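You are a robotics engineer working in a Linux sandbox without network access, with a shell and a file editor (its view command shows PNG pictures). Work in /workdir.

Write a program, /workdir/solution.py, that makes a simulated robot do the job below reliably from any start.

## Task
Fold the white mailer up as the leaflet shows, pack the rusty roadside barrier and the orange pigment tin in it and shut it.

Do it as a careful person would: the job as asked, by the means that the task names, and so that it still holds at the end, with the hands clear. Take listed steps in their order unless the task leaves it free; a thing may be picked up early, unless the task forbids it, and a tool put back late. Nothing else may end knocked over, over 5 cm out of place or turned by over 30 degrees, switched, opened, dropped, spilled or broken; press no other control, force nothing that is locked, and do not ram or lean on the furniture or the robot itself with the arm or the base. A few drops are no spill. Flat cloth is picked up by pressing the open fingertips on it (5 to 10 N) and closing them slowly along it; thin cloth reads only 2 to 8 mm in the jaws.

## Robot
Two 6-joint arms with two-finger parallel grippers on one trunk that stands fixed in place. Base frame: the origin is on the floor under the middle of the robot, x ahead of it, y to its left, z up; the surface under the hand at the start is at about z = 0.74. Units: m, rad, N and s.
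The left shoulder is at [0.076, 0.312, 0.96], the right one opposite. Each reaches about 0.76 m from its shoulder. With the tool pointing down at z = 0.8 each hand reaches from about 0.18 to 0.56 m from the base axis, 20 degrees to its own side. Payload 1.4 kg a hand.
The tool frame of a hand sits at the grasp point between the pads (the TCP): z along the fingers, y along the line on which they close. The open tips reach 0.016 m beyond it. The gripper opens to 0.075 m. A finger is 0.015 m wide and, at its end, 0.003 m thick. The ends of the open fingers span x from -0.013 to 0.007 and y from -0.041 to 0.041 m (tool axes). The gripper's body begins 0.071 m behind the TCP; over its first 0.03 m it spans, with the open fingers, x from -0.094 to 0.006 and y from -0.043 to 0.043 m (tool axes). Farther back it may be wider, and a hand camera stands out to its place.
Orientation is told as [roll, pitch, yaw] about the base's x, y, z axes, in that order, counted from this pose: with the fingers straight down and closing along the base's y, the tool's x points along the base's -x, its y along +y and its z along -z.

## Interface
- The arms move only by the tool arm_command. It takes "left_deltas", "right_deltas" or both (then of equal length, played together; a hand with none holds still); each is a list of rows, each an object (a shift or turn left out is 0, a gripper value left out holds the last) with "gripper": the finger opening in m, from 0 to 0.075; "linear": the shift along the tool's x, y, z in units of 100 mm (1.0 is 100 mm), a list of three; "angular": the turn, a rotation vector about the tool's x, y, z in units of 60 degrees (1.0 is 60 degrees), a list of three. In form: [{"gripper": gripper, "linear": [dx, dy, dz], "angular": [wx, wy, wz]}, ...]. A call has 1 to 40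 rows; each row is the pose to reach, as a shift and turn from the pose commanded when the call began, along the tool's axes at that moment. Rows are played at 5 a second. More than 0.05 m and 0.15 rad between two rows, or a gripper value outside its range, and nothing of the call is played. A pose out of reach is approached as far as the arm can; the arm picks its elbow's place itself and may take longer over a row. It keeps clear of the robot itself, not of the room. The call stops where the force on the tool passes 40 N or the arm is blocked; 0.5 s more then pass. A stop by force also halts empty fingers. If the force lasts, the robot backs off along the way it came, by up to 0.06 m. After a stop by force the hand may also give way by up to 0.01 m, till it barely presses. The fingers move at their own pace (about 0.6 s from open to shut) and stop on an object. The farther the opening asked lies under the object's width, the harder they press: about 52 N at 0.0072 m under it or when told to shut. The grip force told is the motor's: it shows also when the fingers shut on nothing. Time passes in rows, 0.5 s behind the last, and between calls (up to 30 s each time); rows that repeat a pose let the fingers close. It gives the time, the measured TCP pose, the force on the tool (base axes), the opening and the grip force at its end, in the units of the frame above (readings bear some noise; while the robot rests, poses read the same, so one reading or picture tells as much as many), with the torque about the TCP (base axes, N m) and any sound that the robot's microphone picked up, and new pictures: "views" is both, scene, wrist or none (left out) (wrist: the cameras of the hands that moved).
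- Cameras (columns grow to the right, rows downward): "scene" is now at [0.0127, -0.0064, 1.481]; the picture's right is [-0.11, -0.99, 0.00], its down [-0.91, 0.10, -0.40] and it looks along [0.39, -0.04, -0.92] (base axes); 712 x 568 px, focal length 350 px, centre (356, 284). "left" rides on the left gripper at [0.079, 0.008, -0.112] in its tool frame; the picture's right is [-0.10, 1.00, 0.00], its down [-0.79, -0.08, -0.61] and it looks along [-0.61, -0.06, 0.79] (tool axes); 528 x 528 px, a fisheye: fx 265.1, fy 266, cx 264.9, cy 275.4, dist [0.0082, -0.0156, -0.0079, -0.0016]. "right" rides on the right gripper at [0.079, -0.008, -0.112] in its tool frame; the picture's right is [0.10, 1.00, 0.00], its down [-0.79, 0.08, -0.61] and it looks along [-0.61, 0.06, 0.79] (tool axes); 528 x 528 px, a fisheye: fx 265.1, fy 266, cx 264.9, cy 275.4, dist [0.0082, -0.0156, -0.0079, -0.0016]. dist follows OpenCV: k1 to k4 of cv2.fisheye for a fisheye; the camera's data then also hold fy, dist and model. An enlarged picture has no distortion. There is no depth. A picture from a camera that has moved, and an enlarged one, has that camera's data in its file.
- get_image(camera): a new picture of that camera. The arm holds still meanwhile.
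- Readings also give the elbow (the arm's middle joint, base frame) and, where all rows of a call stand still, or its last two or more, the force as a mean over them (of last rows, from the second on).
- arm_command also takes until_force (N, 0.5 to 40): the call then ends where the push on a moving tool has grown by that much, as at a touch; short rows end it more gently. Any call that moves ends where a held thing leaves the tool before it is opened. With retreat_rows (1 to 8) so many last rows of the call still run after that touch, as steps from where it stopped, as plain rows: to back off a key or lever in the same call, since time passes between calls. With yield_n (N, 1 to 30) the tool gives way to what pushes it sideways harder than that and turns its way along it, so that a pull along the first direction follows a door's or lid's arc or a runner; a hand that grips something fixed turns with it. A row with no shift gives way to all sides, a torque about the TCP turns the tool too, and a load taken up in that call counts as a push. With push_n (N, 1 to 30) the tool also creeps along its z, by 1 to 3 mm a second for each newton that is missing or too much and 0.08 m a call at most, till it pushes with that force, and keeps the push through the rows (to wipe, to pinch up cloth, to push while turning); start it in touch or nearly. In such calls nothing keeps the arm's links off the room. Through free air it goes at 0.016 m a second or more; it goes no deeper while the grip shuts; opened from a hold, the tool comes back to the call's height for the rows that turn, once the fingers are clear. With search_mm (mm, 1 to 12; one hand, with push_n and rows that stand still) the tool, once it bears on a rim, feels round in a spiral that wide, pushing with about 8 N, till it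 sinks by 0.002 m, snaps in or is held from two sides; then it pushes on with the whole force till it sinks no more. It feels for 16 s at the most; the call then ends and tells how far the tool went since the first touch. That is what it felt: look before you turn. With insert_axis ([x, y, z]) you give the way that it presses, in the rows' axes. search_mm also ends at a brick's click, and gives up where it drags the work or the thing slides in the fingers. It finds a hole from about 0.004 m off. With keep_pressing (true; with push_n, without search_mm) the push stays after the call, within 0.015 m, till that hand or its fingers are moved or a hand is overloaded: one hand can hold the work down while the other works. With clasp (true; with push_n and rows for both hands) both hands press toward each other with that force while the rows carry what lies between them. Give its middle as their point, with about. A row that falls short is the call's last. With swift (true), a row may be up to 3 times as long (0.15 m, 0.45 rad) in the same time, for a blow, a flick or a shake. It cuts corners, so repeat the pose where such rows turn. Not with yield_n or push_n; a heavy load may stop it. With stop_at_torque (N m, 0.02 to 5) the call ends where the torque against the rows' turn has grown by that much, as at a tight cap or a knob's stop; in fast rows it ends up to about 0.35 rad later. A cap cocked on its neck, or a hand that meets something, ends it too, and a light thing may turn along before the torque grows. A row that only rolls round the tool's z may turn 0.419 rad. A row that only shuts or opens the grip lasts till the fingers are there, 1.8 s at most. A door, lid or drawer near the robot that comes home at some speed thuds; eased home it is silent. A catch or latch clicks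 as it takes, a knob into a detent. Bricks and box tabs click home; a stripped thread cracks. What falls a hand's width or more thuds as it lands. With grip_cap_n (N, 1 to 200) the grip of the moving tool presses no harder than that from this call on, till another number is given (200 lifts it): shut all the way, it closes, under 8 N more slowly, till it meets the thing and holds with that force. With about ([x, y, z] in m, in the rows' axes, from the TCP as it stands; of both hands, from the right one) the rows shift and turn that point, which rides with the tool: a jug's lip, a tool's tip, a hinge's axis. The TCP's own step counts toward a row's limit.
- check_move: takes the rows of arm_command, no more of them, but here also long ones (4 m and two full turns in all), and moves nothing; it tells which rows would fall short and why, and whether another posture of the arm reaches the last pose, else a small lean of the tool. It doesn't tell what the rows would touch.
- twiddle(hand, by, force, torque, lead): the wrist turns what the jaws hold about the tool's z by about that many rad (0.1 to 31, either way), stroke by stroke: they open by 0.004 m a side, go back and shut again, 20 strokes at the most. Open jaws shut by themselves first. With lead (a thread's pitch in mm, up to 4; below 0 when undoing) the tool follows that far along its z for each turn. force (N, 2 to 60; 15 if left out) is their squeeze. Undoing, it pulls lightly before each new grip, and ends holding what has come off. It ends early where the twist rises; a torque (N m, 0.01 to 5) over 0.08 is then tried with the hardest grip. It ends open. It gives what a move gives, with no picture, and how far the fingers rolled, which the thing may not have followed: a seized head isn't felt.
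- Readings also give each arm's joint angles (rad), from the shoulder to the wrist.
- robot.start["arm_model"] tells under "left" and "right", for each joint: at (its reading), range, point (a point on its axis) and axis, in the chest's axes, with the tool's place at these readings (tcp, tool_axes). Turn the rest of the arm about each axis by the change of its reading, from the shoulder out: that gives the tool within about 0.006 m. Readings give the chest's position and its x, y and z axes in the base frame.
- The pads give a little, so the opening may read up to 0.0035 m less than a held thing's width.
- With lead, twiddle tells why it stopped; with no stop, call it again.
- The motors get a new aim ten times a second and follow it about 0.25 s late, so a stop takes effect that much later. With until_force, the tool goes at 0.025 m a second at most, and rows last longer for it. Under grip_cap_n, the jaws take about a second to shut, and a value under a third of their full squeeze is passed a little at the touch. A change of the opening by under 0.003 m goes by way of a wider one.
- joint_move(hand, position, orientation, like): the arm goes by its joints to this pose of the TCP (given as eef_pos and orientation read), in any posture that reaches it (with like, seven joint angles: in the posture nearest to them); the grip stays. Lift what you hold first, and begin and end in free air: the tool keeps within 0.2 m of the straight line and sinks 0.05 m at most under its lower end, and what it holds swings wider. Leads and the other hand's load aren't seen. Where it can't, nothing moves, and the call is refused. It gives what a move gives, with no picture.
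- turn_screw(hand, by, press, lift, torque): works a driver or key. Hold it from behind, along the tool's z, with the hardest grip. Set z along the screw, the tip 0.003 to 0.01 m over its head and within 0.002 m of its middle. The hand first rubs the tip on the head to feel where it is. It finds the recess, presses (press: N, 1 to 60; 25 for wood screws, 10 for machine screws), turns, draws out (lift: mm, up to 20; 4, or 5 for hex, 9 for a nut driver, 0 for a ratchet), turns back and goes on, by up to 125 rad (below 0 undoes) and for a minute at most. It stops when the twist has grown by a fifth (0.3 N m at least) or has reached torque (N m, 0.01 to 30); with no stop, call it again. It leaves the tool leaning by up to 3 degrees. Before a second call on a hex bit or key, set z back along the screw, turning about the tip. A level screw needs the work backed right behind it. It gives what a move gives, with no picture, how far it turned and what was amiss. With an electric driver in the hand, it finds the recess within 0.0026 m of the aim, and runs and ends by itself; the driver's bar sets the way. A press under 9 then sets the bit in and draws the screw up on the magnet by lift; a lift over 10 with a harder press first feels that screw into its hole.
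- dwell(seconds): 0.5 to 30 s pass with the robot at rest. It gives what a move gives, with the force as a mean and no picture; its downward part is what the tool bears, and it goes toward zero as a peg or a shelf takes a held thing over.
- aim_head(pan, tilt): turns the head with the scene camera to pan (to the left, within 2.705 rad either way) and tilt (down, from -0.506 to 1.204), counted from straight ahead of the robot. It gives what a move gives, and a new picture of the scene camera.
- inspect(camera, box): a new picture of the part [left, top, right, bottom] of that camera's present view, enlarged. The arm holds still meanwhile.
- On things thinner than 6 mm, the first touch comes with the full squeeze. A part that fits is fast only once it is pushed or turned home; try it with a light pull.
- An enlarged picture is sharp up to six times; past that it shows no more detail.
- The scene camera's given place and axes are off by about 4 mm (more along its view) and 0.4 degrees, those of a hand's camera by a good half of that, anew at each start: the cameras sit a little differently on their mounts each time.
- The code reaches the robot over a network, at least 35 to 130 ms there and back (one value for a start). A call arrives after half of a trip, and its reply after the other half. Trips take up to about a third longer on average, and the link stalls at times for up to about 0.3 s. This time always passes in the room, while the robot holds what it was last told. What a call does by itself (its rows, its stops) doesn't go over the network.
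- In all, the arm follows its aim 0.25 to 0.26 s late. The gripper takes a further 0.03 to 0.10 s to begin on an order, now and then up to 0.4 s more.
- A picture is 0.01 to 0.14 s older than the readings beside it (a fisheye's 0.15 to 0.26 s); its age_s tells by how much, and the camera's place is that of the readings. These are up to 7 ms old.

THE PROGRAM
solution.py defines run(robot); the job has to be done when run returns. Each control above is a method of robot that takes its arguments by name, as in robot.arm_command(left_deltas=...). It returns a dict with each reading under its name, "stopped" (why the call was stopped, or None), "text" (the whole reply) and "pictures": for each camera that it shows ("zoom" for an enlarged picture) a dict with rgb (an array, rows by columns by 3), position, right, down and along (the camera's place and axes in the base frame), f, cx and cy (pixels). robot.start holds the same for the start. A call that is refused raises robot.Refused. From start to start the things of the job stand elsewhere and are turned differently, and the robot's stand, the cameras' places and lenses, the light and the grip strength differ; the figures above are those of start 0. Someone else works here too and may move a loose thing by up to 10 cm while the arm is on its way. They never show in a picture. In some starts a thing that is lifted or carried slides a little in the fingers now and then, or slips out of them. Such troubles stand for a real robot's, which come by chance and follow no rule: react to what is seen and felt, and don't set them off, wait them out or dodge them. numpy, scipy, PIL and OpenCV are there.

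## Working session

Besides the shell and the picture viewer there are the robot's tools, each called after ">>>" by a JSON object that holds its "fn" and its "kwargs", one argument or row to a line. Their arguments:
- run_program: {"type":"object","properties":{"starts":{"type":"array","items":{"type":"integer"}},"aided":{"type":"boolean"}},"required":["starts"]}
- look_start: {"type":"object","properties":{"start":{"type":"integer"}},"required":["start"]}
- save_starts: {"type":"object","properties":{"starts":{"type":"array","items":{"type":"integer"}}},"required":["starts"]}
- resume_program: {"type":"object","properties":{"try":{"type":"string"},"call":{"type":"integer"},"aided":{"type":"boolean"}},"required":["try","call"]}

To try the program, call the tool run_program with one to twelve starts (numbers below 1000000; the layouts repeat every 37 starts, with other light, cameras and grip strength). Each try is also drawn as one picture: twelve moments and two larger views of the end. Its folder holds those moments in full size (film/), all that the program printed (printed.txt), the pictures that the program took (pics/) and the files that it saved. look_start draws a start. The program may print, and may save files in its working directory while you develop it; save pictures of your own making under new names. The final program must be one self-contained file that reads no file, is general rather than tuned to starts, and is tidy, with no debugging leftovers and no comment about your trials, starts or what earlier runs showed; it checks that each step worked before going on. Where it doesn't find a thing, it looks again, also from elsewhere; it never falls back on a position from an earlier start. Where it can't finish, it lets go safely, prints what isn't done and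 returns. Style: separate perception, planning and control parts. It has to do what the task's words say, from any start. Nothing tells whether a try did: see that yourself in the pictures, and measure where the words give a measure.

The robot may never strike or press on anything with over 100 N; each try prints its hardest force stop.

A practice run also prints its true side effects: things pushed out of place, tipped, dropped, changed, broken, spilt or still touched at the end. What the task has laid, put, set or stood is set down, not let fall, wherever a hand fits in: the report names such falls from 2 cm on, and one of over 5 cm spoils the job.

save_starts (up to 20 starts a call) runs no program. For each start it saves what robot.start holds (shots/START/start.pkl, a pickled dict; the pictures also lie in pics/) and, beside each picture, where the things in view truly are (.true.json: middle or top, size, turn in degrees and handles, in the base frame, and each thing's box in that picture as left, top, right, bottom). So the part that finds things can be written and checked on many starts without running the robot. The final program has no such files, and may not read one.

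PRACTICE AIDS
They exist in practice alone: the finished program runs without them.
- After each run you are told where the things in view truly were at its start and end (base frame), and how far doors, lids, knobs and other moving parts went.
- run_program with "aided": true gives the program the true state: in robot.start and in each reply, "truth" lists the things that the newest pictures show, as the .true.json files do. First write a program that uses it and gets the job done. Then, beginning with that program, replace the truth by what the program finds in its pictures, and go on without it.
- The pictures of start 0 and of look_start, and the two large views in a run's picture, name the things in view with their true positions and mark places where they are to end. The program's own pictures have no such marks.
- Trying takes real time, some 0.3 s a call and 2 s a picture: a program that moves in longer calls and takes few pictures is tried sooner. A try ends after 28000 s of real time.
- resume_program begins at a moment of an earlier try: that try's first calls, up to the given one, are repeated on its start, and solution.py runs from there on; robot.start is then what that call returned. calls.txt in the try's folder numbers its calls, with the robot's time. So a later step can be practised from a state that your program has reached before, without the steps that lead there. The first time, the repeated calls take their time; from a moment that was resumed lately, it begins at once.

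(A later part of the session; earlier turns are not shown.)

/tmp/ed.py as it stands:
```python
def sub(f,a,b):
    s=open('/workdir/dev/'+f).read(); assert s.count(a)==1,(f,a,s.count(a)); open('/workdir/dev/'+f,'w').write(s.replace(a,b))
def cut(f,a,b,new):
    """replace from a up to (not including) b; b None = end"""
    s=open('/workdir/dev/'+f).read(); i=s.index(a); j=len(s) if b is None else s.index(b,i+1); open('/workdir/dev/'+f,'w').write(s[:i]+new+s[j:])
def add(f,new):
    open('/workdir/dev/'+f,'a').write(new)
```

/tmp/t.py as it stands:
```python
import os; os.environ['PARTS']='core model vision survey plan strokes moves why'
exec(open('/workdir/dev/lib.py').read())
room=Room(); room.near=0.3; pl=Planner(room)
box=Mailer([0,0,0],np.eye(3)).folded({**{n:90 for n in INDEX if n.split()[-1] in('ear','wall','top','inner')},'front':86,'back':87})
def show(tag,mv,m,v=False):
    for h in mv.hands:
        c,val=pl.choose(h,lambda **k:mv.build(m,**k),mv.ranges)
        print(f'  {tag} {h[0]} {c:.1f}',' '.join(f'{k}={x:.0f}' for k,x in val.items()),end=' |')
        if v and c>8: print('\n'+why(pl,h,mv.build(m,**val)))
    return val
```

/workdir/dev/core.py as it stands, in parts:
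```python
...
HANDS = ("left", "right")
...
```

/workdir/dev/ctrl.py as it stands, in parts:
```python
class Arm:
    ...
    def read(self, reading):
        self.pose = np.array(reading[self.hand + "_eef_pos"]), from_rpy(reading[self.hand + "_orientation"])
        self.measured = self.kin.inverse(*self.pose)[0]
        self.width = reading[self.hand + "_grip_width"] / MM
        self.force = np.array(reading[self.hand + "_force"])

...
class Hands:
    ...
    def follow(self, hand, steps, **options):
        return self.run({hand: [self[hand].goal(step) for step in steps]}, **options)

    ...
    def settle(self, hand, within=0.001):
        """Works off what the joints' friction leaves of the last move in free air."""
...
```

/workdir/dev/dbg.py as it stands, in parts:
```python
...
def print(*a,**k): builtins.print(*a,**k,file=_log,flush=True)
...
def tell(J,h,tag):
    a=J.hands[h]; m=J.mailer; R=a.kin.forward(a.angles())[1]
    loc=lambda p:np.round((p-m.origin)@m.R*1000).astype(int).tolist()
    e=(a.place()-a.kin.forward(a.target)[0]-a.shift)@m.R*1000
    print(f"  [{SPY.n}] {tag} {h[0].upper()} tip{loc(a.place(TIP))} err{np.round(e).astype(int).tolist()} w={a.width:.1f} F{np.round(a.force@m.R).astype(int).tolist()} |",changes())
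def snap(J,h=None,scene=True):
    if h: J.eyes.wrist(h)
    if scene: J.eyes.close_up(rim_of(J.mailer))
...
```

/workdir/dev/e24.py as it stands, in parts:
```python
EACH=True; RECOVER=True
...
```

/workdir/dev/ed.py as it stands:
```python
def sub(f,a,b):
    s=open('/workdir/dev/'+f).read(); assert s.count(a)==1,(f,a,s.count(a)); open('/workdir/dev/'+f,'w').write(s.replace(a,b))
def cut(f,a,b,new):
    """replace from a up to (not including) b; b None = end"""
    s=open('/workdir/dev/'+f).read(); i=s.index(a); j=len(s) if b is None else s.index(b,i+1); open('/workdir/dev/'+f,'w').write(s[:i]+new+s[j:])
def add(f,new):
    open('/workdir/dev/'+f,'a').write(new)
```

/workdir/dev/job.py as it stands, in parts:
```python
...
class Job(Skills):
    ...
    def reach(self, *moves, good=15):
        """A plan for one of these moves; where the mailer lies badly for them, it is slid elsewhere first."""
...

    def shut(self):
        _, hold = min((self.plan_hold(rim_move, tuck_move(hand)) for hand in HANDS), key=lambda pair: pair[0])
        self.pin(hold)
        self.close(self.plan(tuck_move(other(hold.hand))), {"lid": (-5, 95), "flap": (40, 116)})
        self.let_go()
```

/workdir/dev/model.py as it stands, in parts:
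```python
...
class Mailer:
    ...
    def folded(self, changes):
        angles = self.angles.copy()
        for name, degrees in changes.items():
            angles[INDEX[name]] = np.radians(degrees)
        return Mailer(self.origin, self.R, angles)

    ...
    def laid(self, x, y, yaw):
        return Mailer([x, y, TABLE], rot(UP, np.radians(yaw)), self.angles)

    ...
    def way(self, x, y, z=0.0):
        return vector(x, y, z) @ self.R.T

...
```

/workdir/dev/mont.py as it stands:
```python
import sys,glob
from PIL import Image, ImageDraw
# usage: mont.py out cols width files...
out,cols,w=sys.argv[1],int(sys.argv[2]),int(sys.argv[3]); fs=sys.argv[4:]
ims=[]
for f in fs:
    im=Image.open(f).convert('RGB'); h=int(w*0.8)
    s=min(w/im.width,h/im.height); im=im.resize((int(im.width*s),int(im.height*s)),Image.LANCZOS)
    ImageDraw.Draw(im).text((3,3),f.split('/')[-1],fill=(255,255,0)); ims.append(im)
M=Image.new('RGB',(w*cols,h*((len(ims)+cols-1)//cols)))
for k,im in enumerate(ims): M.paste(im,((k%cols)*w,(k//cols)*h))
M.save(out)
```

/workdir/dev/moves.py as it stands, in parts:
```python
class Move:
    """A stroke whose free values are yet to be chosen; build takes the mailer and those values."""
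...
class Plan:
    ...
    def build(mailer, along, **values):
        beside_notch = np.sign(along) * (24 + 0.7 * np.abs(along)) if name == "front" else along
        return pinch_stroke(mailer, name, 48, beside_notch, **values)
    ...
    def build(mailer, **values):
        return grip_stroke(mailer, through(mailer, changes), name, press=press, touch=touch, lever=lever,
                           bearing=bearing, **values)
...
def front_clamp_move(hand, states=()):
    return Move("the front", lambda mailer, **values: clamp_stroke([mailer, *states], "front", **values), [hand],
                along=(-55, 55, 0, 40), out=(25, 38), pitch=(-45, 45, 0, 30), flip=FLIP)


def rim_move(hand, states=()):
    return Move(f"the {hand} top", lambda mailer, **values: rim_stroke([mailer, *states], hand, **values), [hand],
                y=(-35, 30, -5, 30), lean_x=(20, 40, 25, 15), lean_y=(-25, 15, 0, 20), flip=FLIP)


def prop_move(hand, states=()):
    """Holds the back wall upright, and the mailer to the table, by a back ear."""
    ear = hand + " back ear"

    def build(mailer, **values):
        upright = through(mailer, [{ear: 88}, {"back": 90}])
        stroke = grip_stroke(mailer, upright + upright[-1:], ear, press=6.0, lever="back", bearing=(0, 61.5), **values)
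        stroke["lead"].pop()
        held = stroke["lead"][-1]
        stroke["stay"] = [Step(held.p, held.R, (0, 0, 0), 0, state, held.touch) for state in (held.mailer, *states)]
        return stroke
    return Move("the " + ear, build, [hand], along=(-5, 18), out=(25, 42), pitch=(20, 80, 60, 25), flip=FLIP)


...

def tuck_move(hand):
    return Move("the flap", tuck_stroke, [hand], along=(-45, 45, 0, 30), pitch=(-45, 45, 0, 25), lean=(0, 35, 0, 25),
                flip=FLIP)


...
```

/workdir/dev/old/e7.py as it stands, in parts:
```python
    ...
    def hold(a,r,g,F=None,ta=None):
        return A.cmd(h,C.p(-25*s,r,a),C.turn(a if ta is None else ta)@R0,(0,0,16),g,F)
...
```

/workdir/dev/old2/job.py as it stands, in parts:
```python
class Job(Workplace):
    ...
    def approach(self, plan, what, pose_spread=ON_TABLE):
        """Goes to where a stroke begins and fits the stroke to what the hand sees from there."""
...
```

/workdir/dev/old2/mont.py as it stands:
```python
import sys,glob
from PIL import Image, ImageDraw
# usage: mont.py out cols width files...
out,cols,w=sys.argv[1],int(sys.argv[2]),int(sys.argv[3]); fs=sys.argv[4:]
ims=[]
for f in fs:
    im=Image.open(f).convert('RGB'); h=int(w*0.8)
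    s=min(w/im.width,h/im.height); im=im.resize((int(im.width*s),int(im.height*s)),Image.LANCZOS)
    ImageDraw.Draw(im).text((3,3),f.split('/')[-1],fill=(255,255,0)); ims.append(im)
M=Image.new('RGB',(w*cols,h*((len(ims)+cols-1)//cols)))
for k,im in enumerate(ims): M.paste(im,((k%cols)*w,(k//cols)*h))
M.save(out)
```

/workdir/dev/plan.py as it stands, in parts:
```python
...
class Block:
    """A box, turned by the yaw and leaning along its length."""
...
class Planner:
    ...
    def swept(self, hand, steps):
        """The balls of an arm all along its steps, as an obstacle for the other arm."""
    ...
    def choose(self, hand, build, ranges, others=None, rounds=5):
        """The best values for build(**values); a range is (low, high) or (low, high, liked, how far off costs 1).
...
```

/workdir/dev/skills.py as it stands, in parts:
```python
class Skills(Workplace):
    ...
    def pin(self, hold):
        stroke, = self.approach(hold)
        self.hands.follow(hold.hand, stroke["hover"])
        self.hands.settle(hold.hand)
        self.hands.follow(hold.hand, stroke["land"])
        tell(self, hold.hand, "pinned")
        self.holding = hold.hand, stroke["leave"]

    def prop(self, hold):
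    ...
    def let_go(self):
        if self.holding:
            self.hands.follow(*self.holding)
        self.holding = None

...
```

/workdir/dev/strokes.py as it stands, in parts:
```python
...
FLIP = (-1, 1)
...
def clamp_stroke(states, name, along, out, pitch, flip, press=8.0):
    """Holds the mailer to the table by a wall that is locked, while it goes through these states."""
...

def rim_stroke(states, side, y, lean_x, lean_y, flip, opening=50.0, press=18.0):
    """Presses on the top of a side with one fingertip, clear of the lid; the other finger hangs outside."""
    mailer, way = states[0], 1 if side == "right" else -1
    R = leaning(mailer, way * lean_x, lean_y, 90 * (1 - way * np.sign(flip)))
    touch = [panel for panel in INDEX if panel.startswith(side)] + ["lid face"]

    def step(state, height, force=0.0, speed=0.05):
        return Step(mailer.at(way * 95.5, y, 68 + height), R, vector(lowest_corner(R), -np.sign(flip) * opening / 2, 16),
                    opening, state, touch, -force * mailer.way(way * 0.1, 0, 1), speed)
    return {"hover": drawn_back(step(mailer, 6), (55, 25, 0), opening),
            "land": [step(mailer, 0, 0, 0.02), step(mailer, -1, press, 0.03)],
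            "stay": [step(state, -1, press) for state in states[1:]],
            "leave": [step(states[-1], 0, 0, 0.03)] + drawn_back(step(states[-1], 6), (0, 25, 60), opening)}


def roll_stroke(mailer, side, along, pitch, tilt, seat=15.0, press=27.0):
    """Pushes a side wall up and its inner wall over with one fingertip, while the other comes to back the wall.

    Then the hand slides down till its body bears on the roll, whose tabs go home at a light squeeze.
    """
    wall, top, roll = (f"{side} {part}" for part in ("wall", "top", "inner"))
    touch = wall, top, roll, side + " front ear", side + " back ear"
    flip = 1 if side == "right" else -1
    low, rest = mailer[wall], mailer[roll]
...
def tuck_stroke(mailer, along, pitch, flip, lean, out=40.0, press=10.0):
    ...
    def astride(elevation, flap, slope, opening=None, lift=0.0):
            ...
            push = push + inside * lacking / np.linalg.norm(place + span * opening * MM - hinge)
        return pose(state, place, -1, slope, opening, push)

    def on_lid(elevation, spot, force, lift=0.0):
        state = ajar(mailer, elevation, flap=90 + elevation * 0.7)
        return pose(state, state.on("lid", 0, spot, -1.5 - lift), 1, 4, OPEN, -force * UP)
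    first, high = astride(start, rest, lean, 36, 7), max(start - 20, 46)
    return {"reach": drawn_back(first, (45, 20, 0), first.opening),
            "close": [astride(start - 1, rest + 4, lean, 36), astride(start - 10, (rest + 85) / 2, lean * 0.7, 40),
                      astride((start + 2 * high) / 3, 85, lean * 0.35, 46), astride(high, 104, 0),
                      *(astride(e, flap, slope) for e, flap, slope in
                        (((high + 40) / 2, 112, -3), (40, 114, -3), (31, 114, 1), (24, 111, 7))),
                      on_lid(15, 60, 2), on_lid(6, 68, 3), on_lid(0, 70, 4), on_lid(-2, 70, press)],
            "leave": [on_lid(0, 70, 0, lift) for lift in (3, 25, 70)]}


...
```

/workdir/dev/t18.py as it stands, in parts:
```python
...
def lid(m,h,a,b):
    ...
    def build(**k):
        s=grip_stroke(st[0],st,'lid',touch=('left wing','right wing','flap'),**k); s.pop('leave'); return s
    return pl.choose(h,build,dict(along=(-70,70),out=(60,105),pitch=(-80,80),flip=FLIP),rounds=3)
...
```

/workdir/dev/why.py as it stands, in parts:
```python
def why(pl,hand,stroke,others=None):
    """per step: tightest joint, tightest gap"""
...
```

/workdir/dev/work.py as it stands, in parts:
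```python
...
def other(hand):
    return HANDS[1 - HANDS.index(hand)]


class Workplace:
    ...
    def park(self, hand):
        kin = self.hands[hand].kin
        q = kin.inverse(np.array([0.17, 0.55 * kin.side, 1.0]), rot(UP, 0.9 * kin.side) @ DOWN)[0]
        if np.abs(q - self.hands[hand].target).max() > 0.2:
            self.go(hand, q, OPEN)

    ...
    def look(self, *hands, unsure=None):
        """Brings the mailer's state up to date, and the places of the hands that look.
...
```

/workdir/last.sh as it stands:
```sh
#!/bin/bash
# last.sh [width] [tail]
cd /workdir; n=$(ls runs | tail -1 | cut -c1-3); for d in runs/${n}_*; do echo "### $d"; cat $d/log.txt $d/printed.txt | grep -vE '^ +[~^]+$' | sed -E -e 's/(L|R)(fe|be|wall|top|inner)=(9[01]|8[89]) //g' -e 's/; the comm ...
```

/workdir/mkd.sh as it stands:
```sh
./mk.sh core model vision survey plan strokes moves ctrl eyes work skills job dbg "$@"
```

>>> {"fn": "resume_program", "kwargs": {
  "try": "052_start2",
  "call": 552,
  "aided": true
}}

```text
start 2: the program ran to its end; ended at 1263 s after 29 calls; force stops 0; side effects: order box lid is still touched; order box flap is still touched; order box right inner is still touched; order box right dust is still touched; picture: runs/053_start2/film.png
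truly, at the start (base frame, m): white mailer middle [0.426, 0.18, 0.741], turned -42.0 degrees; rusty roadside barrier middle [0.4, -0.359, 0.752], turned 166.0 degrees; white mailer inside top [0.429, 0.183, 0.743], turned -42.0 degrees; orange pigment tin middle [0.401, -0.219, 0.749], turned 87.0 degrees; white mailer right front ear middle [0.454, 0.03, 0.741], turned to -0.0 degrees (shut 90.0, open 0.0); white mailer left inner wall middle [0.277, 0.317, 0.741], turned to 0.0 degrees (shut 90.0, open 0.0); white mailer left wall top middle [0.303, 0.293, 0.741], turned to 0.0 degrees (shut 90.0, open 0.0); white mailer left back ear middle [0.398, 0.331, 0.741], turned to 0.0 degrees (shut 90.0, open 0.0); white mailer left outer wall middle [0.329, 0.269, 0.741], turned to 0.0 degrees (shut 90.0, open 0.0); mailer leaflet middle [0.687, -0.216, 0.873], turned -95.0 degrees; white mailer front wall middle [0.363, 0.111, 0.741], turned to 0.0 degrees (shut 90.0, open 0.0); white mailer left lid wing middle [0.47, 0.394, 0.741], turned to 0.0 degrees (shut 90.0, open 0.0); white mailer right inner wall middle [0.576, 0.044, 0.741], turned to 0.0 degrees (shut 90.0, open 0.0); white mailer right wall top middle [0.549, 0.068, 0.741], turned to 0.0 degrees (shut 90.0, open 0.0); white mailer right outer wall middle [0.523, 0.092, 0.741], turned to 0.0 degrees (shut 90.0, open 0.0); white mailer left front ear middle [0.273, 0.194, 0.741], turned to -0.0 degrees (shut 90.0, open 0.0)
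truly, at the end (base frame, m): white mailer middle [0.356, -0.016, 0.741], turned -77.0 degrees; rusty roadside barrier middle [0.4, -0.359, 0.752], turned 166.0 degrees; white mailer inside top [0.36, -0.015, 0.743], turned -77.0 degrees; orange pigment tin middle [0.401, -0.219, 0.749], turned 87.0 degrees; white mailer right outer wall middle [0.378, -0.112, 0.774], turned to 89.6 degrees (shut 90.0, open 0.0); white mailer right inner wall middle [0.377, -0.105, 0.776], turned to 98.4 degrees (shut 90.0, open 0.0); white mailer right wall top middle [0.377, -0.109, 0.807], turned to 80.9 degrees (shut 90.0, open 0.0); white mailer tuck flap middle [0.353, -0.017, 0.912], turned to 82.3 degrees (shut 90.0, open 0.0); white mailer right front ear middle [0.343, -0.117, 0.774], turned to 89.5 degrees (shut 90.0, open 0.0); white mailer lid middle [0.401, -0.006, 0.862], turned to 25.6 degrees (shut 90.0, open 0.0); white mailer left lid wing middle [0.359, 0.073, 0.854], turned to 91.7 degrees (shut 90.0, open 0.0); white mailer right lid wing middle [0.397, -0.091, 0.855], turned to 101.2 degrees (shut 90.0, open 0.0); white mailer left wall top middle [0.335, 0.076, 0.807], turned to 87.0 degrees (shut 90.0, open 0.0); white mailer front wall middle [0.295, -0.03, 0.774], turned to 87.7 degrees (shut 90.0, open 0.0); white mailer back wall middle [0.419, -0.002, 0.774], turned to 85.1 degrees (shut 90.0, open 0.0); white mailer left inner wall middle [0.336, 0.073, 0.775], turned to 92.3 degrees (shut 90.0, open 0.0)
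truly, parts that move: white mailer right front ear turns from 90 (shut) to 0 (open) degrees: -0 at the start, -0 to 90 on the way, 89.5 at the end; white mailer left inner wall turns from 90 (shut) to 0 (open) degrees: 0 at the start, 0 to 92.3 on the way, 92.3 at the end; white mailer left wall top turns from 90 (shut) to 0 (open) degrees: 0 at the start, 0 to 87.3 on the way, 87 at the end; white mailer left back ear turns from 90 (shut) to 0 (open) degrees: 0 at the start, 0 to 89.5 on the way, 89.5 at the end; white mailer left outer wall turns from 90 (shut) to 0 (open) degrees: 0 at the start, 0 to 89.5 on the way, 89.5 at the end; white mailer front wall turns from 90 (shut) to 0 (open) degrees: 0 at the start, 0 to 88.5 on the way, 87.7 at the end; white mailer left lid wing turns from 90 (shut) to 0 (open) degrees: 0 at the start, 0 to 172 on the way, 91.7 at the end; white mailer right inner wall turns from 90 (shut) to 0 (open) degrees: 0 at the start, 0 to 101.7 on the way, 98.4 at the end
```

```bash
cd /workdir; ./last.sh
```

```text
### runs/053_start2
>> tuck
  plan(4) the right top R 0.0 y=-5 lean_x=25 lean_y=-0 flip=-1
  [556] look 317/451 front=86 back=87 lid=-4 flap=46 Lwing=91 Rwing=90 @384,3,-89 | true: lid=1 flap=42 Rtop=78 Rinner=102 383,5,-88
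  [561] pinned R tip[116, -7, 55] err[-3, -3, -1] w=50.5 F[1, 0, 16] | front=88 back=84 flap=42 Ltop=87 Linner=92 Lwing=92 Rtop=79 Rinner=101 Rwing=92 @383,5,-88
  plan(1) the flap L 1.0 along=-5 pitch=14 lean=20 flip=0
  [564] look 298/364 front=86 back=87 flap=41 Lwing=92 Rwing=91 @385,2,-89 | true: lid=1 Rtop=81 Rinner=100 383,5,-88
  [566] close L tip[-3, 72, 224] err[-3, 5, -1] w=35.4 F[-3, -3, -2] | lid=3 Rtop=81 @383,5,-88
  [567] close L tip[-1, 44, 211] err[-1, 5, 2] w=39.4 F[4, 6, 4] | lid=13 flap=56 Rinner=99 @383,5,-88
  [568] close L tip[-2, 38, 192] err[-2, 6, 2] w=46.4 F[-2, -2, 4] | lid=16 flap=80 @383,5,-88
  [569] close L tip[-2, 23, 173] err[-3, 2, 6] w=42.4 F[-2, -4, 4] | lid=24 flap=95 @383,5,-88
  [570] close L tip[-2, -4, 141] err[-3, -4, 4] w=47.5 F[1, -1, 5] | lid=44 flap=99 @383,5,-88
  [571] close L tip[0, 2, 108] err[-1, 9, 3] w=62.9 F[0, 1, 4] | lid=48 flap=123 @383,5,-88
  [572] close L tip[2, 8, 96] err[1, 15, 5] w=73.2 F[4, 4, 3] | Rwing=95 @385,-3,-89
  [573] close L tip[2, 9, 90] err[1, 19, 8] w=73.2 F[2, 2, 4] |  @385,-3,-89
  [574] close L tip[4, 0, 91] err[3, 29, 9] w=73.7 F[3, 6, 2] | lid=44 flap=118 @378,-7,-85
  [575] close L tip[5, -1, 90] err[4, 37, 16] w=73.7 F[4, 9, 5] |  @377,-8,-85
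  [576] close L tip[5, -1, 88] err[4, 39, 21] w=73.7 F[1, 5, 11] | flap=116 @377,-8,-85
  [577] close L tip[5, -1, 86] err[4, 40, 21] w=74.0 F[-3, 3, 15] |  @377,-8,-85
  [581] look 15/192 front=86 back=87 lid=92 flap=90 Lwing=92 Rwing=91 @377,2,-87 | true: lid=26 flap=82 Rtop=81 Rinner=98 Rwing=101 356,-16,-77
Traceback (most recent call last):
  File "solution.py", line 2127, in stages
    print('>>',n); f(J); checkpoint(J,n)
  File "solution.py", line 2145, in <lambda>
    ('tuck',lambda J:J.shut()),
  File "solution.py", line 2030, in shut
    self.close(self.plan(tuck_move(other(hold.hand))), {"lid": (-5, 95), "flap": (40, 116)})
  File "solution.py", line 1885, in close
    self.look(hand, unsure=unsure)
  File "solution.py", line 1690, in look
    raise Astray
sol.Astray

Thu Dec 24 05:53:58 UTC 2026
```

```bash
cd /workdir; ls runs/053_start2 runs/053_start2/pics runs/053_start2/film | tr '\n' ' '; cat pm.sh; grep -A0 -n "wing" runs/053_start2/texts.txt | head -3
```

```text
runs/053_start2: calls.txt film film.png log.txt look556.pkl look564.pkl look581.pkl ov556.jpg ov564.jpg ov581.jpg pics printed.txt solution.py texts.txt  runs/053_start2/film: 00_1080s.png 01_1080s.png 02_1138s.png 03_1138s.png 04_1138s.png 05_1198s.png 06_1198s.png 07_1262s.png 08_1262s.png 09_1262s.png 10_1263s.png 11_1263s.png  runs/053_start2/pics: 622_zoom.json 622_zoom.png 625_right.json 625_right.png 626_zoom.json 626_zoom.png 633_left.json 633_left.png 634_zoom.json 634_zoom.png 648_zoom.json 648_zoom.png 651_left.json 651_left.png 652_zoom.json 652_zoom.png #!/bin/bash
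cd /workdir; rm -f pics/m.png; d=$(ls -d runs/* | tail -1); python3 dev/mont.py pics/m.png ${1:-4} ${2:-400} $(ls $d/pics/*.png | grep -v /000_ | grep -E "${3:-png}")
```

View /workdir/runs/053_start2/film.png

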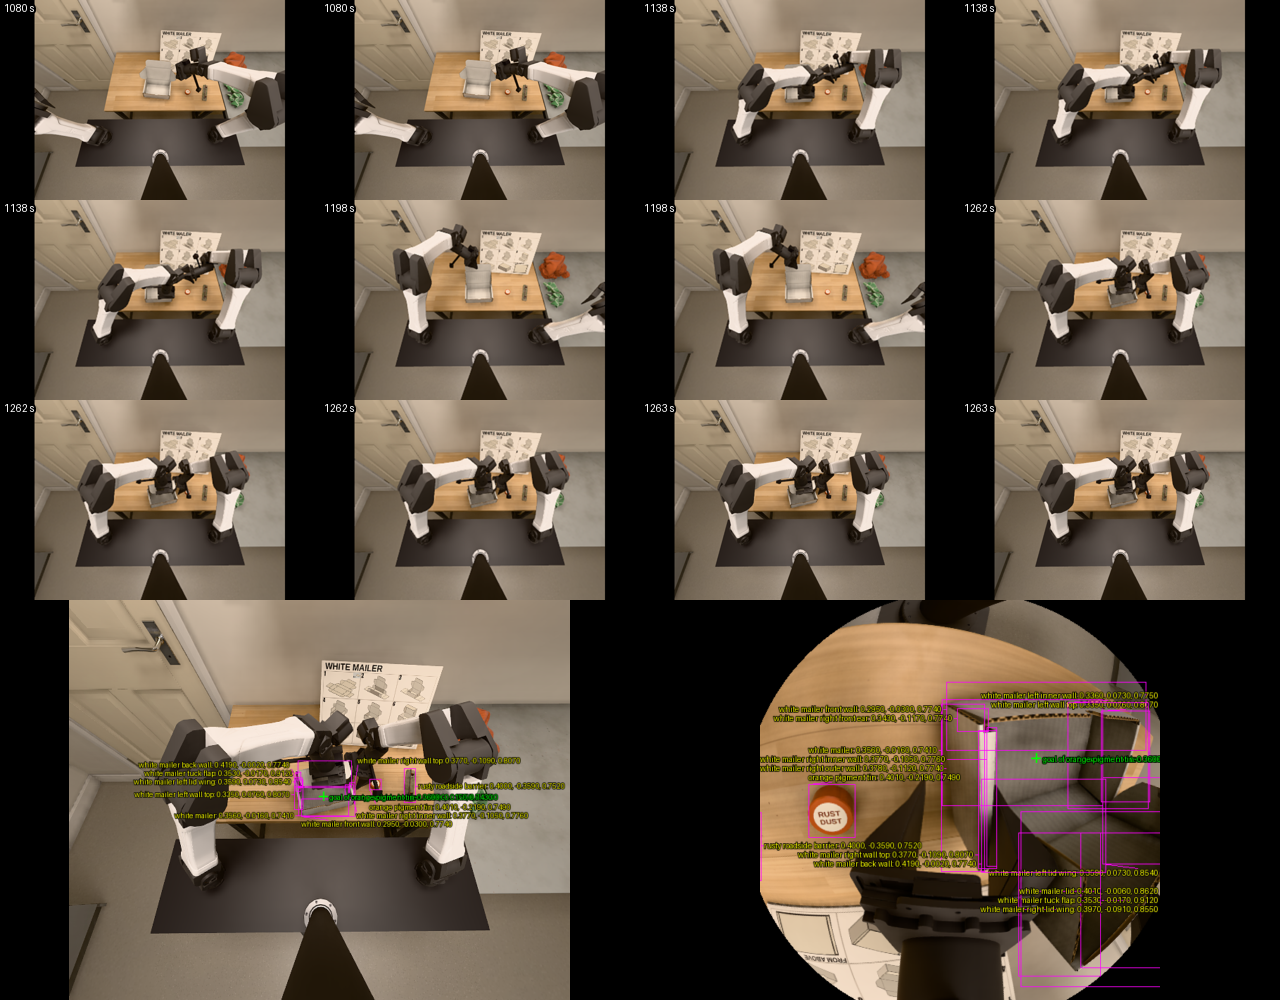

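```bash
cd /workdir; ./pm.sh 2 620 '(634|648|633|651)'
```

```text
(no output)
```

View /workdir/pics/m.png

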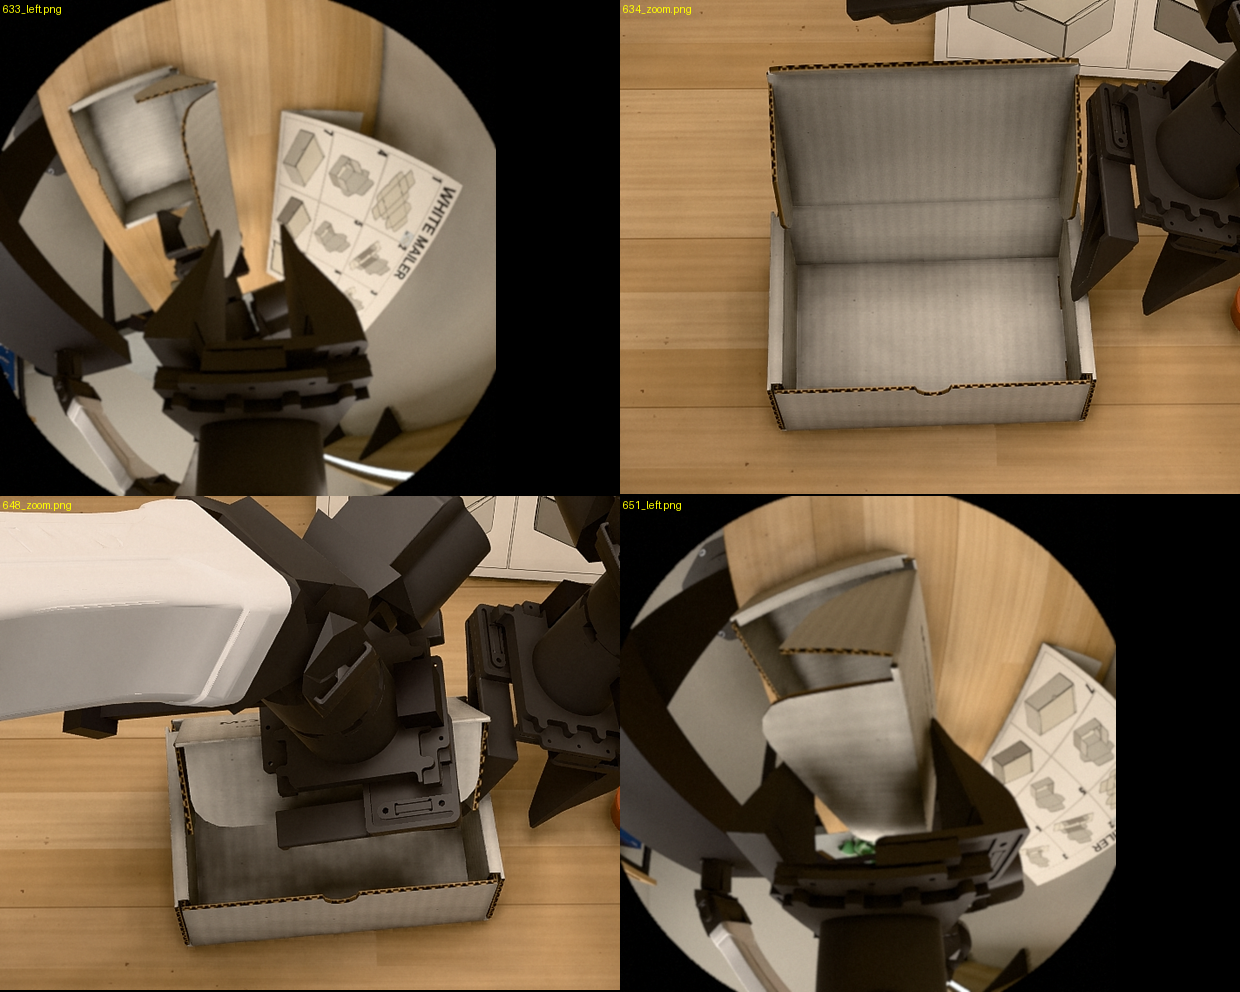

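```bash
cd /workdir; grep -E '^#|right_eef_pos|right_orientation|right_force|right_grip_width' runs/053_start2/texts.txt | cut -c1-60 | awk '/^#/{printf "\n%s ",$1; next}{printf "%s ", substr($0,index($0,":")+1)}' | sed -n 7,26p
```

```text
#558  [0.3816, -0.114, 0.8188]  [0.473, -0.024, 0.052]  [3.4, 0.7, -0.7]  0.05 
#559  [0.3833, -0.1147, 0.8192]  [0.476, -0.028, 0.049]  [0.6, 0.1, -0.2]  0.05 
#560  [0.3844, -0.113, 0.8215]  [0.48, -0.033, 0.056]  [2.5, 0.3, -1.4]  0.05 
#561  [0.3817, -0.1139, 0.8098]  [0.462, -0.031, 0.061]  [0.5, -0.7, 16.3]  0.0505 
#562  [0.3816, -0.1138, 0.8096]  [0.462, -0.031, 0.061]  [0.5, -0.3, 17.0]  0.0505 
#563 
#564 
#565  [0.3816, -0.1137, 0.8096]  [0.462, -0.031, 0.061]  [1.4, -0.6, 17.4]  0.0505 
#566  [0.3816, -0.1137, 0.8096]  [0.462, -0.031, 0.061]  [0.4, -0.9, 17.0]  0.0505 
#567  [0.3816, -0.1137, 0.8096]  [0.462, -0.031, 0.061]  [-0.7, -0.9, 17.0]  0.0505 
#568  [0.3816, -0.1137, 0.8095]  [0.462, -0.031, 0.061]  [0.4, -1.6, 16.9]  0.0505 
#569  [0.3817, -0.1137, 0.8095]  [0.462, -0.031, 0.061]  [-0.4, -1.1, 16.7]  0.0505 
#570  [0.3817, -0.1137, 0.8095]  [0.462, -0.031, 0.061]  [-0.2, -1.2, 16.6]  0.0505 
#571  [0.3817, -0.1137, 0.8095]  [0.462, -0.031, 0.061]  [-0.2, -2.4, 17.3]  0.0505 
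#572  [0.3806, -0.1163, 0.7977]  [0.435, -0.028, 0.058]  [0.9, 0.4, 11.9]  0.0505 
#573  [0.3807, -0.1163, 0.7976]  [0.435, -0.029, 0.058]  [0.8, 0.7, 11.7]  0.0505 
#574  [0.3807, -0.1192, 0.7945]  [0.417, -0.035, 0.066]  [-0.1, 0.5, 8.8]  0.0502 
#575  [0.3807, -0.1197, 0.7941]  [0.413, -0.035, 0.068]  [-0.1, 0.1, 10.5]  0.0502 
#576  [0.3806, -0.1196, 0.794]  [0.414, -0.037, 0.068]  [-0.9, 0.2, 9.5]  0.0502 
#577  [0.3804, -0.1196, 0.7941]  [0.414, -0.037, 0.068]  [-0.5, 0.3, 10.4]  0.0502 
```

```bash
cd /workdir
cat > /tmp/p.py <<'E'
from ed import *
sub('strokes.py','way * 95.5','way * 97')
sub('strokes.py','mailer.way(way * 0.1, 0, 1)','mailer.way(way * 0.05, 0, 1)')
sub('moves.py','y=(-35, 30, -5, 30), lean_x=(20, 40, 25, 15)','y=(-35, 30, -15, 30), lean_x=(28, 42, 35, 10)')
sub('skills.py','''        self.hands.settle(hold.hand)
''','''        self.hands.settle(hold.hand)
        tell(self, hold.hand, "hover")
''')
sub('skills.py','''        tell(self, hold.hand, "pinned")
''','''        tell(self, hold.hand, "pinned"); snap(self, hold.hand)
''')
E
PYTHONPATH=dev python3 /tmp/p.py; ./mkd.sh e24
```

```text
(no output)
```

>>> {"fn": "resume_program", "kwargs": {
  "try": "052_start2",
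  "call": 552,
  "aided": true
}}

```text
start 2: the program ran to its end; ended at 1241 s after 13 calls; force stops 0; side effects: order box right dust is still touched; order box right inner is still touched; picture: runs/054_start2/film.png
truly, at the start (base frame, m): white mailer middle [0.426, 0.18, 0.741], turned -42.0 degrees; rusty roadside barrier middle [0.4, -0.359, 0.752], turned 166.0 degrees; white mailer inside top [0.429, 0.183, 0.743], turned -42.0 degrees; orange pigment tin middle [0.401, -0.219, 0.749], turned 87.0 degrees; white mailer right front ear middle [0.454, 0.03, 0.741], turned to -0.0 degrees (shut 90.0, open 0.0); white mailer left inner wall middle [0.277, 0.317, 0.741], turned to 0.0 degrees (shut 90.0, open 0.0); white mailer left wall top middle [0.303, 0.293, 0.741], turned to 0.0 degrees (shut 90.0, open 0.0); white mailer left back ear middle [0.398, 0.331, 0.741], turned to 0.0 degrees (shut 90.0, open 0.0); white mailer left outer wall middle [0.329, 0.269, 0.741], turned to 0.0 degrees (shut 90.0, open 0.0); mailer leaflet middle [0.687, -0.216, 0.873], turned -95.0 degrees; white mailer front wall middle [0.363, 0.111, 0.741], turned to 0.0 degrees (shut 90.0, open 0.0); white mailer left lid wing middle [0.47, 0.394, 0.741], turned to 0.0 degrees (shut 90.0, open 0.0); white mailer right inner wall middle [0.576, 0.044, 0.741], turned to 0.0 degrees (shut 90.0, open 0.0); white mailer right wall top middle [0.549, 0.068, 0.741], turned to 0.0 degrees (shut 90.0, open 0.0); white mailer right outer wall middle [0.523, 0.092, 0.741], turned to 0.0 degrees (shut 90.0, open 0.0); white mailer left front ear middle [0.273, 0.194, 0.741], turned to -0.0 degrees (shut 90.0, open 0.0)
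truly, at the end (base frame, m): white mailer middle [0.364, -0.048, 0.741], turned -75.0 degrees; rusty roadside barrier middle [0.4, -0.359, 0.752], turned 166.0 degrees; white mailer inside top [0.368, -0.047, 0.743], turned -75.0 degrees; orange pigment tin middle [0.401, -0.219, 0.749], turned 87.0 degrees; white mailer right front ear middle [0.354, -0.149, 0.774], turned to 89.5 degrees (shut 90.0, open 0.0); white mailer right outer wall middle [0.389, -0.143, 0.774], turned to 89.7 degrees (shut 90.0, open 0.0); white mailer right inner wall middle [0.387, -0.137, 0.776], turned to 101.7 degrees (shut 90.0, open 0.0); white mailer right wall top middle [0.388, -0.14, 0.807], turned to 77.5 degrees (shut 90.0, open 0.0); white mailer tuck flap middle [0.425, -0.032, 0.949], turned to 41.3 degrees (shut 90.0, open 0.0); white mailer front wall middle [0.303, -0.064, 0.774], turned to 87.7 degrees (shut 90.0, open 0.0); white mailer right lid wing middle [0.434, -0.114, 0.869], turned to 103.1 degrees (shut 90.0, open 0.0); white mailer back wall middle [0.427, -0.032, 0.774], turned to 84.1 degrees (shut 90.0, open 0.0); white mailer lid middle [0.436, -0.03, 0.866], turned to 0.4 degrees (shut 90.0, open 0.0); white mailer left lid wing middle [0.391, 0.048, 0.869], turned to 91.5 degrees (shut 90.0, open 0.0); white mailer left inner wall middle [0.341, 0.04, 0.775], turned to 92.3 degrees (shut 90.0, open 0.0); white mailer left front ear middle [0.306, 0.035, 0.774], turned to 89.5 degrees (shut 90.0, open 0.0)
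truly, parts that move: white mailer right front ear turns from 90 (shut) to 0 (open) degrees: -0 at the start, -0 to 89.5 on the way, 89.5 at the end; white mailer left inner wall turns from 90 (shut) to 0 (open) degrees: 0 at the start, 0 to 92.3 on the way, 92.3 at the end; white mailer left wall top turns from 90 (shut) to 0 (open) degrees: 0 at the start, 0 to 87.1 on the way, 87.1 at the end; white mailer left back ear turns from 90 (shut) to 0 (open) degrees: 0 at the start, 0 to 89.5 on the way, 89.5 at the end; white mailer left outer wall turns from 90 (shut) to 0 (open) degrees: 0 at the start, 0 to 89.5 on the way, 89.5 at the end; white mailer front wall turns from 90 (shut) to 0 (open) degrees: 0 at the start, 0 to 87.7 on the way, 87.7 at the end; white mailer left lid wing turns from 90 (shut) to 0 (open) degrees: 0 at the start, 0 to 92 on the way, 91.5 at the end; white mailer right inner wall turns from 90 (shut) to 0 (open) degrees: 0 at the start, 0 to 101.7 on the way, 101.7 at the end
```

```bash
cd /workdir; ./last.sh
```

```text
### runs/054_start2
>> tuck
  plan(4) the right top R 0.0 y=-14 lean_x=35 lean_y=-0 flip=-0
  [556] look 300/450 front=86 back=87 lid=-4 flap=46 Lwing=92 Rwing=90 @383,4,-89 | true: lid=1 flap=42 Rtop=78 Rinner=102 383,5,-88
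  [559] hover R tip[117, -15, 59] err[0, -1, 0] w=50.0 F[-1, -1, -1] | front=88 back=84 flap=42 Ltop=87 Linner=92 Lwing=92 Rtop=78 Rinner=102 Rwing=92 @383,5,-88
  [560] pinned R tip[144, -21, 14] err[24, -7, -37] w=50.2 F[-1, -2, 6] | Rwing=103 @364,-48,-76
  plan(1) the flap L 1.0 along=0 pitch=15 lean=20 flip=1
  [565] look 44/398 front=86 back=87 lid=-4 flap=47 Lwing=92 Rwing=90 @385,-4,-83 | true: lid=0 flap=41 Rtop=78 Rinner=102 Rwing=103 364,-48,-75
Traceback (most recent call last):
  File "solution.py", line 2128, in stages
    print('>>',n); f(J); checkpoint(J,n)
  File "solution.py", line 2146, in <lambda>
    ('tuck',lambda J:J.shut()),
  File "solution.py", line 2031, in shut
    self.close(self.plan(tuck_move(other(hold.hand))), {"lid": (-5, 95), "flap": (40, 116)})
  File "solution.py", line 1878, in close
    hand, (stroke,) = plan.hand, self.approach(plan)
  File "solution.py", line 2109, in app2
    return app(s,*plans)
  File "solution.py", line 1749, in approach
    self.look(*(plan.hand for plan in plans))
  File "solution.py", line 1690, in look
    raise Astray
sol.Astray

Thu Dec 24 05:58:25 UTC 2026
```

```bash
cd /workdir
cat > /tmp/p.py <<'E'
from ed import *
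cut('strokes.py','def rim_stroke','def roll_stroke','')
cut('moves.py','def rim_move','def prop_move','')
sub('moves.py','def tuck_move(hand):\n    return Move("the flap", tuck_stroke, [hand], along=(-45, 45, 0, 30), pitch=(-45, 45, 0, 25), lean=(0, 35, 0, 25),\n                flip=FLIP)',
'def tuck_move():\n    return Move("the flap", tuck_stroke, along=(-45, 45, 0, 30), pitch=(-45, 45, 0, 25), lean=(0, 35, 0, 25), flip=FLIP)')
cut('strokes.py','            "close": [astride(start - 1','            "leave": [on_lid','''            "bend": [astride(start - 1, rest + 4, lean, 36), astride(start - 10, (rest + 85) / 2, lean * 0.7, 40),
                     astride((start + 2 * high) / 3, 88, lean * 0.35, 46), astride(high, 108, 0)],
            "close": [*(astride(e, flap, slope) for e, flap, slope in
                        (((high + 44) / 2, 114, -10), (44, 115, -12), (36, 115, -5), (30, 114, 1), (24, 111, 7))),
                      on_lid(15, 60, 2), on_lid(6, 68, 3), on_lid(0, 70, 4), on_lid(-2, 70, press)],
''')
sub('skills.py','''        self.hands.follow(hold.hand, stroke["hover"])
        self.hands.settle(hold.hand)
        tell(self, hold.hand, "hover")
        self.hands.follow(hold.hand, stroke["land"])
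        tell(self, hold.hand, "pinned"); snap(self, hold.hand)
''','''        self.hands.follow(hold.hand, stroke["hover"] + stroke["land"])
        tell(self, hold.hand, "pinned")
''')
add('skills.py','''
    def tuck(self, plan):
        """The other hand holds the mailer till the fingertips have the lid and the flap between them."""
        hand, (stroke,) = plan.hand, self.approach(plan)
        self.hands.follow(hand, stroke["reach"])
        for steps in ([[s] for s in stroke["bend"]] if EACH else [stroke["bend"]]):
            self.hands.follow(hand, steps)
            tell(self, hand, "bend")
        self.mailer = stroke["bend"][-1].mailer
        self.let_go()
        self.park(other(hand))
        tell(self, hand, "alone"); snap(self, hand)
        for steps in ([[s] for s in stroke["close"]] if EACH else [stroke["close"]]):
            self.hands.follow(hand, steps)
            tell(self, hand, "close")
        snap(self, hand)
        self.hands.follow(hand, stroke["leave"])
        self.mailer = stroke["leave"][-1].mailer
        self.look(hand, unsure={"lid": (-5, 95), "flap": (40, 116)})
''')
cut('job.py','    def shut(self',None,'''    def shut(self):
        plan = self.reach(tuck_move())
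        stroke = plan(self.mailer)
        held = stroke["reach"] + stroke["bend"]
        self.pin(self.plan(front_clamp_move(other(plan.hand), [held[-1].mailer]), beside=self.planner.swept(plan.hand, held)))
        self.tuck(plan)
''')
E
PYTHONPATH=dev python3 /tmp/p.py; ./mkd.sh e24;  WHY=10 python3 dev/fake.py $(cat resume.txt) | grep -v ^front
```

```text
>> tuck
  plan L 1.1 along=-6 pitch=15 lean=21 flip=1 1.1s
  plan R 3.5 along=8 out=26 pitch=13 flip=-1 0.9s
Traceback (most recent call last):
  File "<string>", line 2124, in stages
  File "<string>", line 2142, in <lambda>
  File "<string>", line 2028, in shut
  File "<string>", line 1873, in tuck
  File "<string>", line 1616, in park
  File "<string>", line 1606, in go
sol.Stuck: the right hand finds no free way
```

```bash
cd /workdir; cat > /tmp/t2.py <<'E'
exec(open('/tmp/t.py').read())
room.blocks['tin']=Block((.401,-.219,.75),(.041,.041,.019))
m=box.laid(.384,0.003,-89).folded({'left wing':91,'right wing':91,'flap':43})
for hand in HANDS:
  o=HANDS[1-HANDS.index(hand)]
  mv=tuck_move(); c,val=pl.choose(hand,lambda **k:mv.build(m,**k),mv.ranges); st=mv.build(m,**val); held=st['reach']+st['bend']
  print(hand,c,{k:round(x) for k,x in val.items()})
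  sw=pl.swept(hand,held); kin=pl.kin[o]
  for al,pi,fl in [(8,13,1),(55,-45,1),(70,-45,1),(70,-25,1),(70,0,1),(70,-45,-1),(70,-55,1)]:
    s=1 if o=='right' else -1
    cs=clamp_stroke([m,held[-1].mailer],'front',s*al,28,s*pi,-s*fl); print(al,pi,fl,why(pl,o,cs,sw).replace('\n',' | '))
E
python3 /tmp/t2.py; cat dev/why.py
```

```text
left 0.9343308905347265 {'along': -4, 'pitch': 14, 'lean': 19, 'flip': 0}
8 13 1 hover:  link/arm:0.2,  link/arm:0.1,  link/arm:0.4,  link/arm:0.7 | land:  link/arm:0.7,  link/arm:0.7 | stay:  body/flap:0.6 | leave:  body/flap:0.6,  body/flap:0.6,  body/flap:0.2,  link/arm:0.2
55 -45 1 hover: .,  finger/right top:-0.4,  finger/right top:-0.6,  finger/right inner:-0.9 | land:  finger/right inner:-0.9,  finger/right inner:-0.9 | stay:  finger/right inner:-0.9 | leave:  finger/right inner:-0.9,  finger/right inner:-0.9,  finger/right top:-0.6, .
70 -45 1 hover: .,  finger/right wall:-0.1,  finger/right top:-0.8,  finger/right front ear:-1.0 | land:  finger/right front ear:-1.0,  finger/right front ear:-1.0 | stay:  finger/right front ear:-1.0 | leave:  finger/right front ear:-1.0,  finger/right front ear:-1.0,  finger/right top:-0.6, .
70 -25 1 hover:  link/arm:-1.0,  link/arm:-1.5,  link/arm:-2.0,  link/arm:-2.3 | land:  link/arm:-2.3,  link/arm:-2.3 | stay:  link/arm:-2.3 | leave:  link/arm:-2.3,  link/arm:-2.3,  link/arm:-1.9,  link/arm:-1.0
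70 0 1 hover:  link/arm:-2.9,  link/arm:-2.5,  link/arm:-2.2,  link/arm:-1.4 | land:  link/arm:-1.4,  link/arm:-1.4 | stay:  link/arm:-1.4 | leave:  link/arm:-1.4,  link/arm:-1.4,  link/arm:-2.5,  link/arm:-2.9
70 -45 -1 hover: .,  finger/right wall:-0.1,  finger/right wall:-0.6, J6=110 finger/right front ear:-1.0 | land: J6=110 finger/right front ear:-1.0, J6=110 finger/right front ear:-1.0 | stay: J6=110 finger/right front ear:-1.0 | leave: J6=110 finger/right front ear:-1.0, J6=110 finger/right front ear:-1.0,  finger/right wall:-0.4, .
70 -55 1 hover: .,  finger/right wall:0.6,  finger/right top:-0.6,  finger/right wall:-1.0 | land:  finger/right wall:-1.0,  finger/right wall:-1.0 | stay:  finger/right wall:-1.0 | leave:  finger/right wall:-1.0,  finger/right wall:-1.0,  finger/right wall:-0.4, .
right 0.9908891122477379 {'along': 5, 'pitch': -16, 'lean': 18, 'flip': -1}
8 13 1 hover:  link/arm:0.1,  link/arm:0.3,  link/arm:0.6,  link/arm:0.6 | land:  link/arm:0.6,  link/arm:0.6 | stay:  link/arm:0.6 | leave:  link/arm:0.6,  link/arm:0.6,  body/flap:0.2,  link/arm:0.1
55 -45 1 hover: .,  finger/left top:-0.4,  finger/left top:-0.6,  finger/left inner:-0.9 | land:  finger/left inner:-0.9,  finger/left inner:-0.9 | stay:  finger/left inner:-0.9 | leave:  finger/left inner:-0.9,  finger/left inner:-0.9,  finger/left top:-0.6, .
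70 -45 1 hover: .,  finger/left wall:-0.1,  finger/left top:-0.8,  finger/left front ear:-1.0 | land:  finger/left front ear:-1.0,  finger/left front ear:-1.0 | stay:  finger/left front ear:-1.0 | leave:  finger/left front ear:-1.0,  finger/left front ear:-1.0,  finger/left top:-0.6, .
70 -25 1 hover:  link/arm:-0.7,  link/arm:-1.3,  link/arm:-1.5,  link/arm:-1.1 | land:  link/arm:-1.1,  link/arm:-1.1 | stay:  link/arm:-1.1 | leave:  link/arm:-1.1,  link/arm:-1.1,  link/arm:-1.5,  link/arm:-0.7
70 0 1 hover:  link/arm:-2.8,  link/arm:-2.5,  link/arm:-2.2,  link/arm:-1.7 | land:  link/arm:-1.7,  link/arm:-1.7 | stay:  link/arm:-1.7 | leave:  link/arm:-1.7,  link/arm:-1.7,  link/arm:-2.5,  link/arm:-2.8
70 -45 -1 hover: .,  finger/left wall:-0.1,  finger/left wall:-0.6, J6=-112 finger/left front ear:-1.0 | land: J6=-112 finger/left front ear:-1.0, J6=-112 finger/left front ear:-1.0 | stay: J6=-112 finger/left front ear:-1.0 | leave: J6=-112 finger/left front ear:-1.0, J6=-112 finger/left front ear:-1.0,  finger/left wall:-0.4, .
70 -55 1 hover: .,  finger/left wall:0.6,  finger/left top:-0.6,  finger/left wall:-1.0 | land:  finger/left wall:-1.0,  finger/left wall:-1.0 | stay:  finger/left wall:-1.0 | leave:  finger/left wall:-1.0,  finger/left wall:-1.0,  finger/left wall:-0.4, .
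def why(pl,hand,stroke,others=None):
    """per step: tightest joint, tightest gap"""
    kin=pl.kin[hand]; out=[]
    for part,steps in stroke.items():
        row=[]
        for s in steps:
            q,mg=kin.inverse(s.p,s.R); d=np.minimum(q-kin.LOW,kin.HIGH-q); j=d.argmin()
            b=arm_balls(kin,q,s.opening); g=pl.room.gaps(b,s.mailer,s.touch,others); i=g.argmin()
            t=''
            if mg<0.15: t+=f"J{j+1}={np.degrees(q[j]):.0f}" if d[j]<=mg+1e-9 else f"far{mg:.2f}"
            if g[i]<0.7:
                who='finger' if FINGERS[i] else 'link' if i>=len(HAND) else 'cam' if HAND[i,0]>0.01 else 'body'
                cg=card_gaps(s.mailer,b[i:i+1])[:,0]; cg[[INDEX[n] for n in s.touch if n in INDEX]]+=FINGERS[i]; cg[[INDEX[n[:-5]] for n in s.touch if n.endswith(' face')]]+=TIPS[i]
                c={PANELS[cg.argmin()].name:cg.min(),'table':b[i,2]-TABLE+(FINGERS[i] and 'table' in s.touch),'trunk':min(k.gaps(b[i]) for k in TRUNK),**{k:v.gaps(b[i]) for k,v in pl.room.blocks.items()}}
                k=min(c,key=c.get); k=k if (c[k]-RADII[i])/SLACK[i]<g[i]+0.05 else 'arm'
                t+=f" {who}/{k}:{g[i]:.1f}"
            row.append(t or '.')
        out.append(part+': '+', '.join(row))
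    return '\n'.join(out)
```

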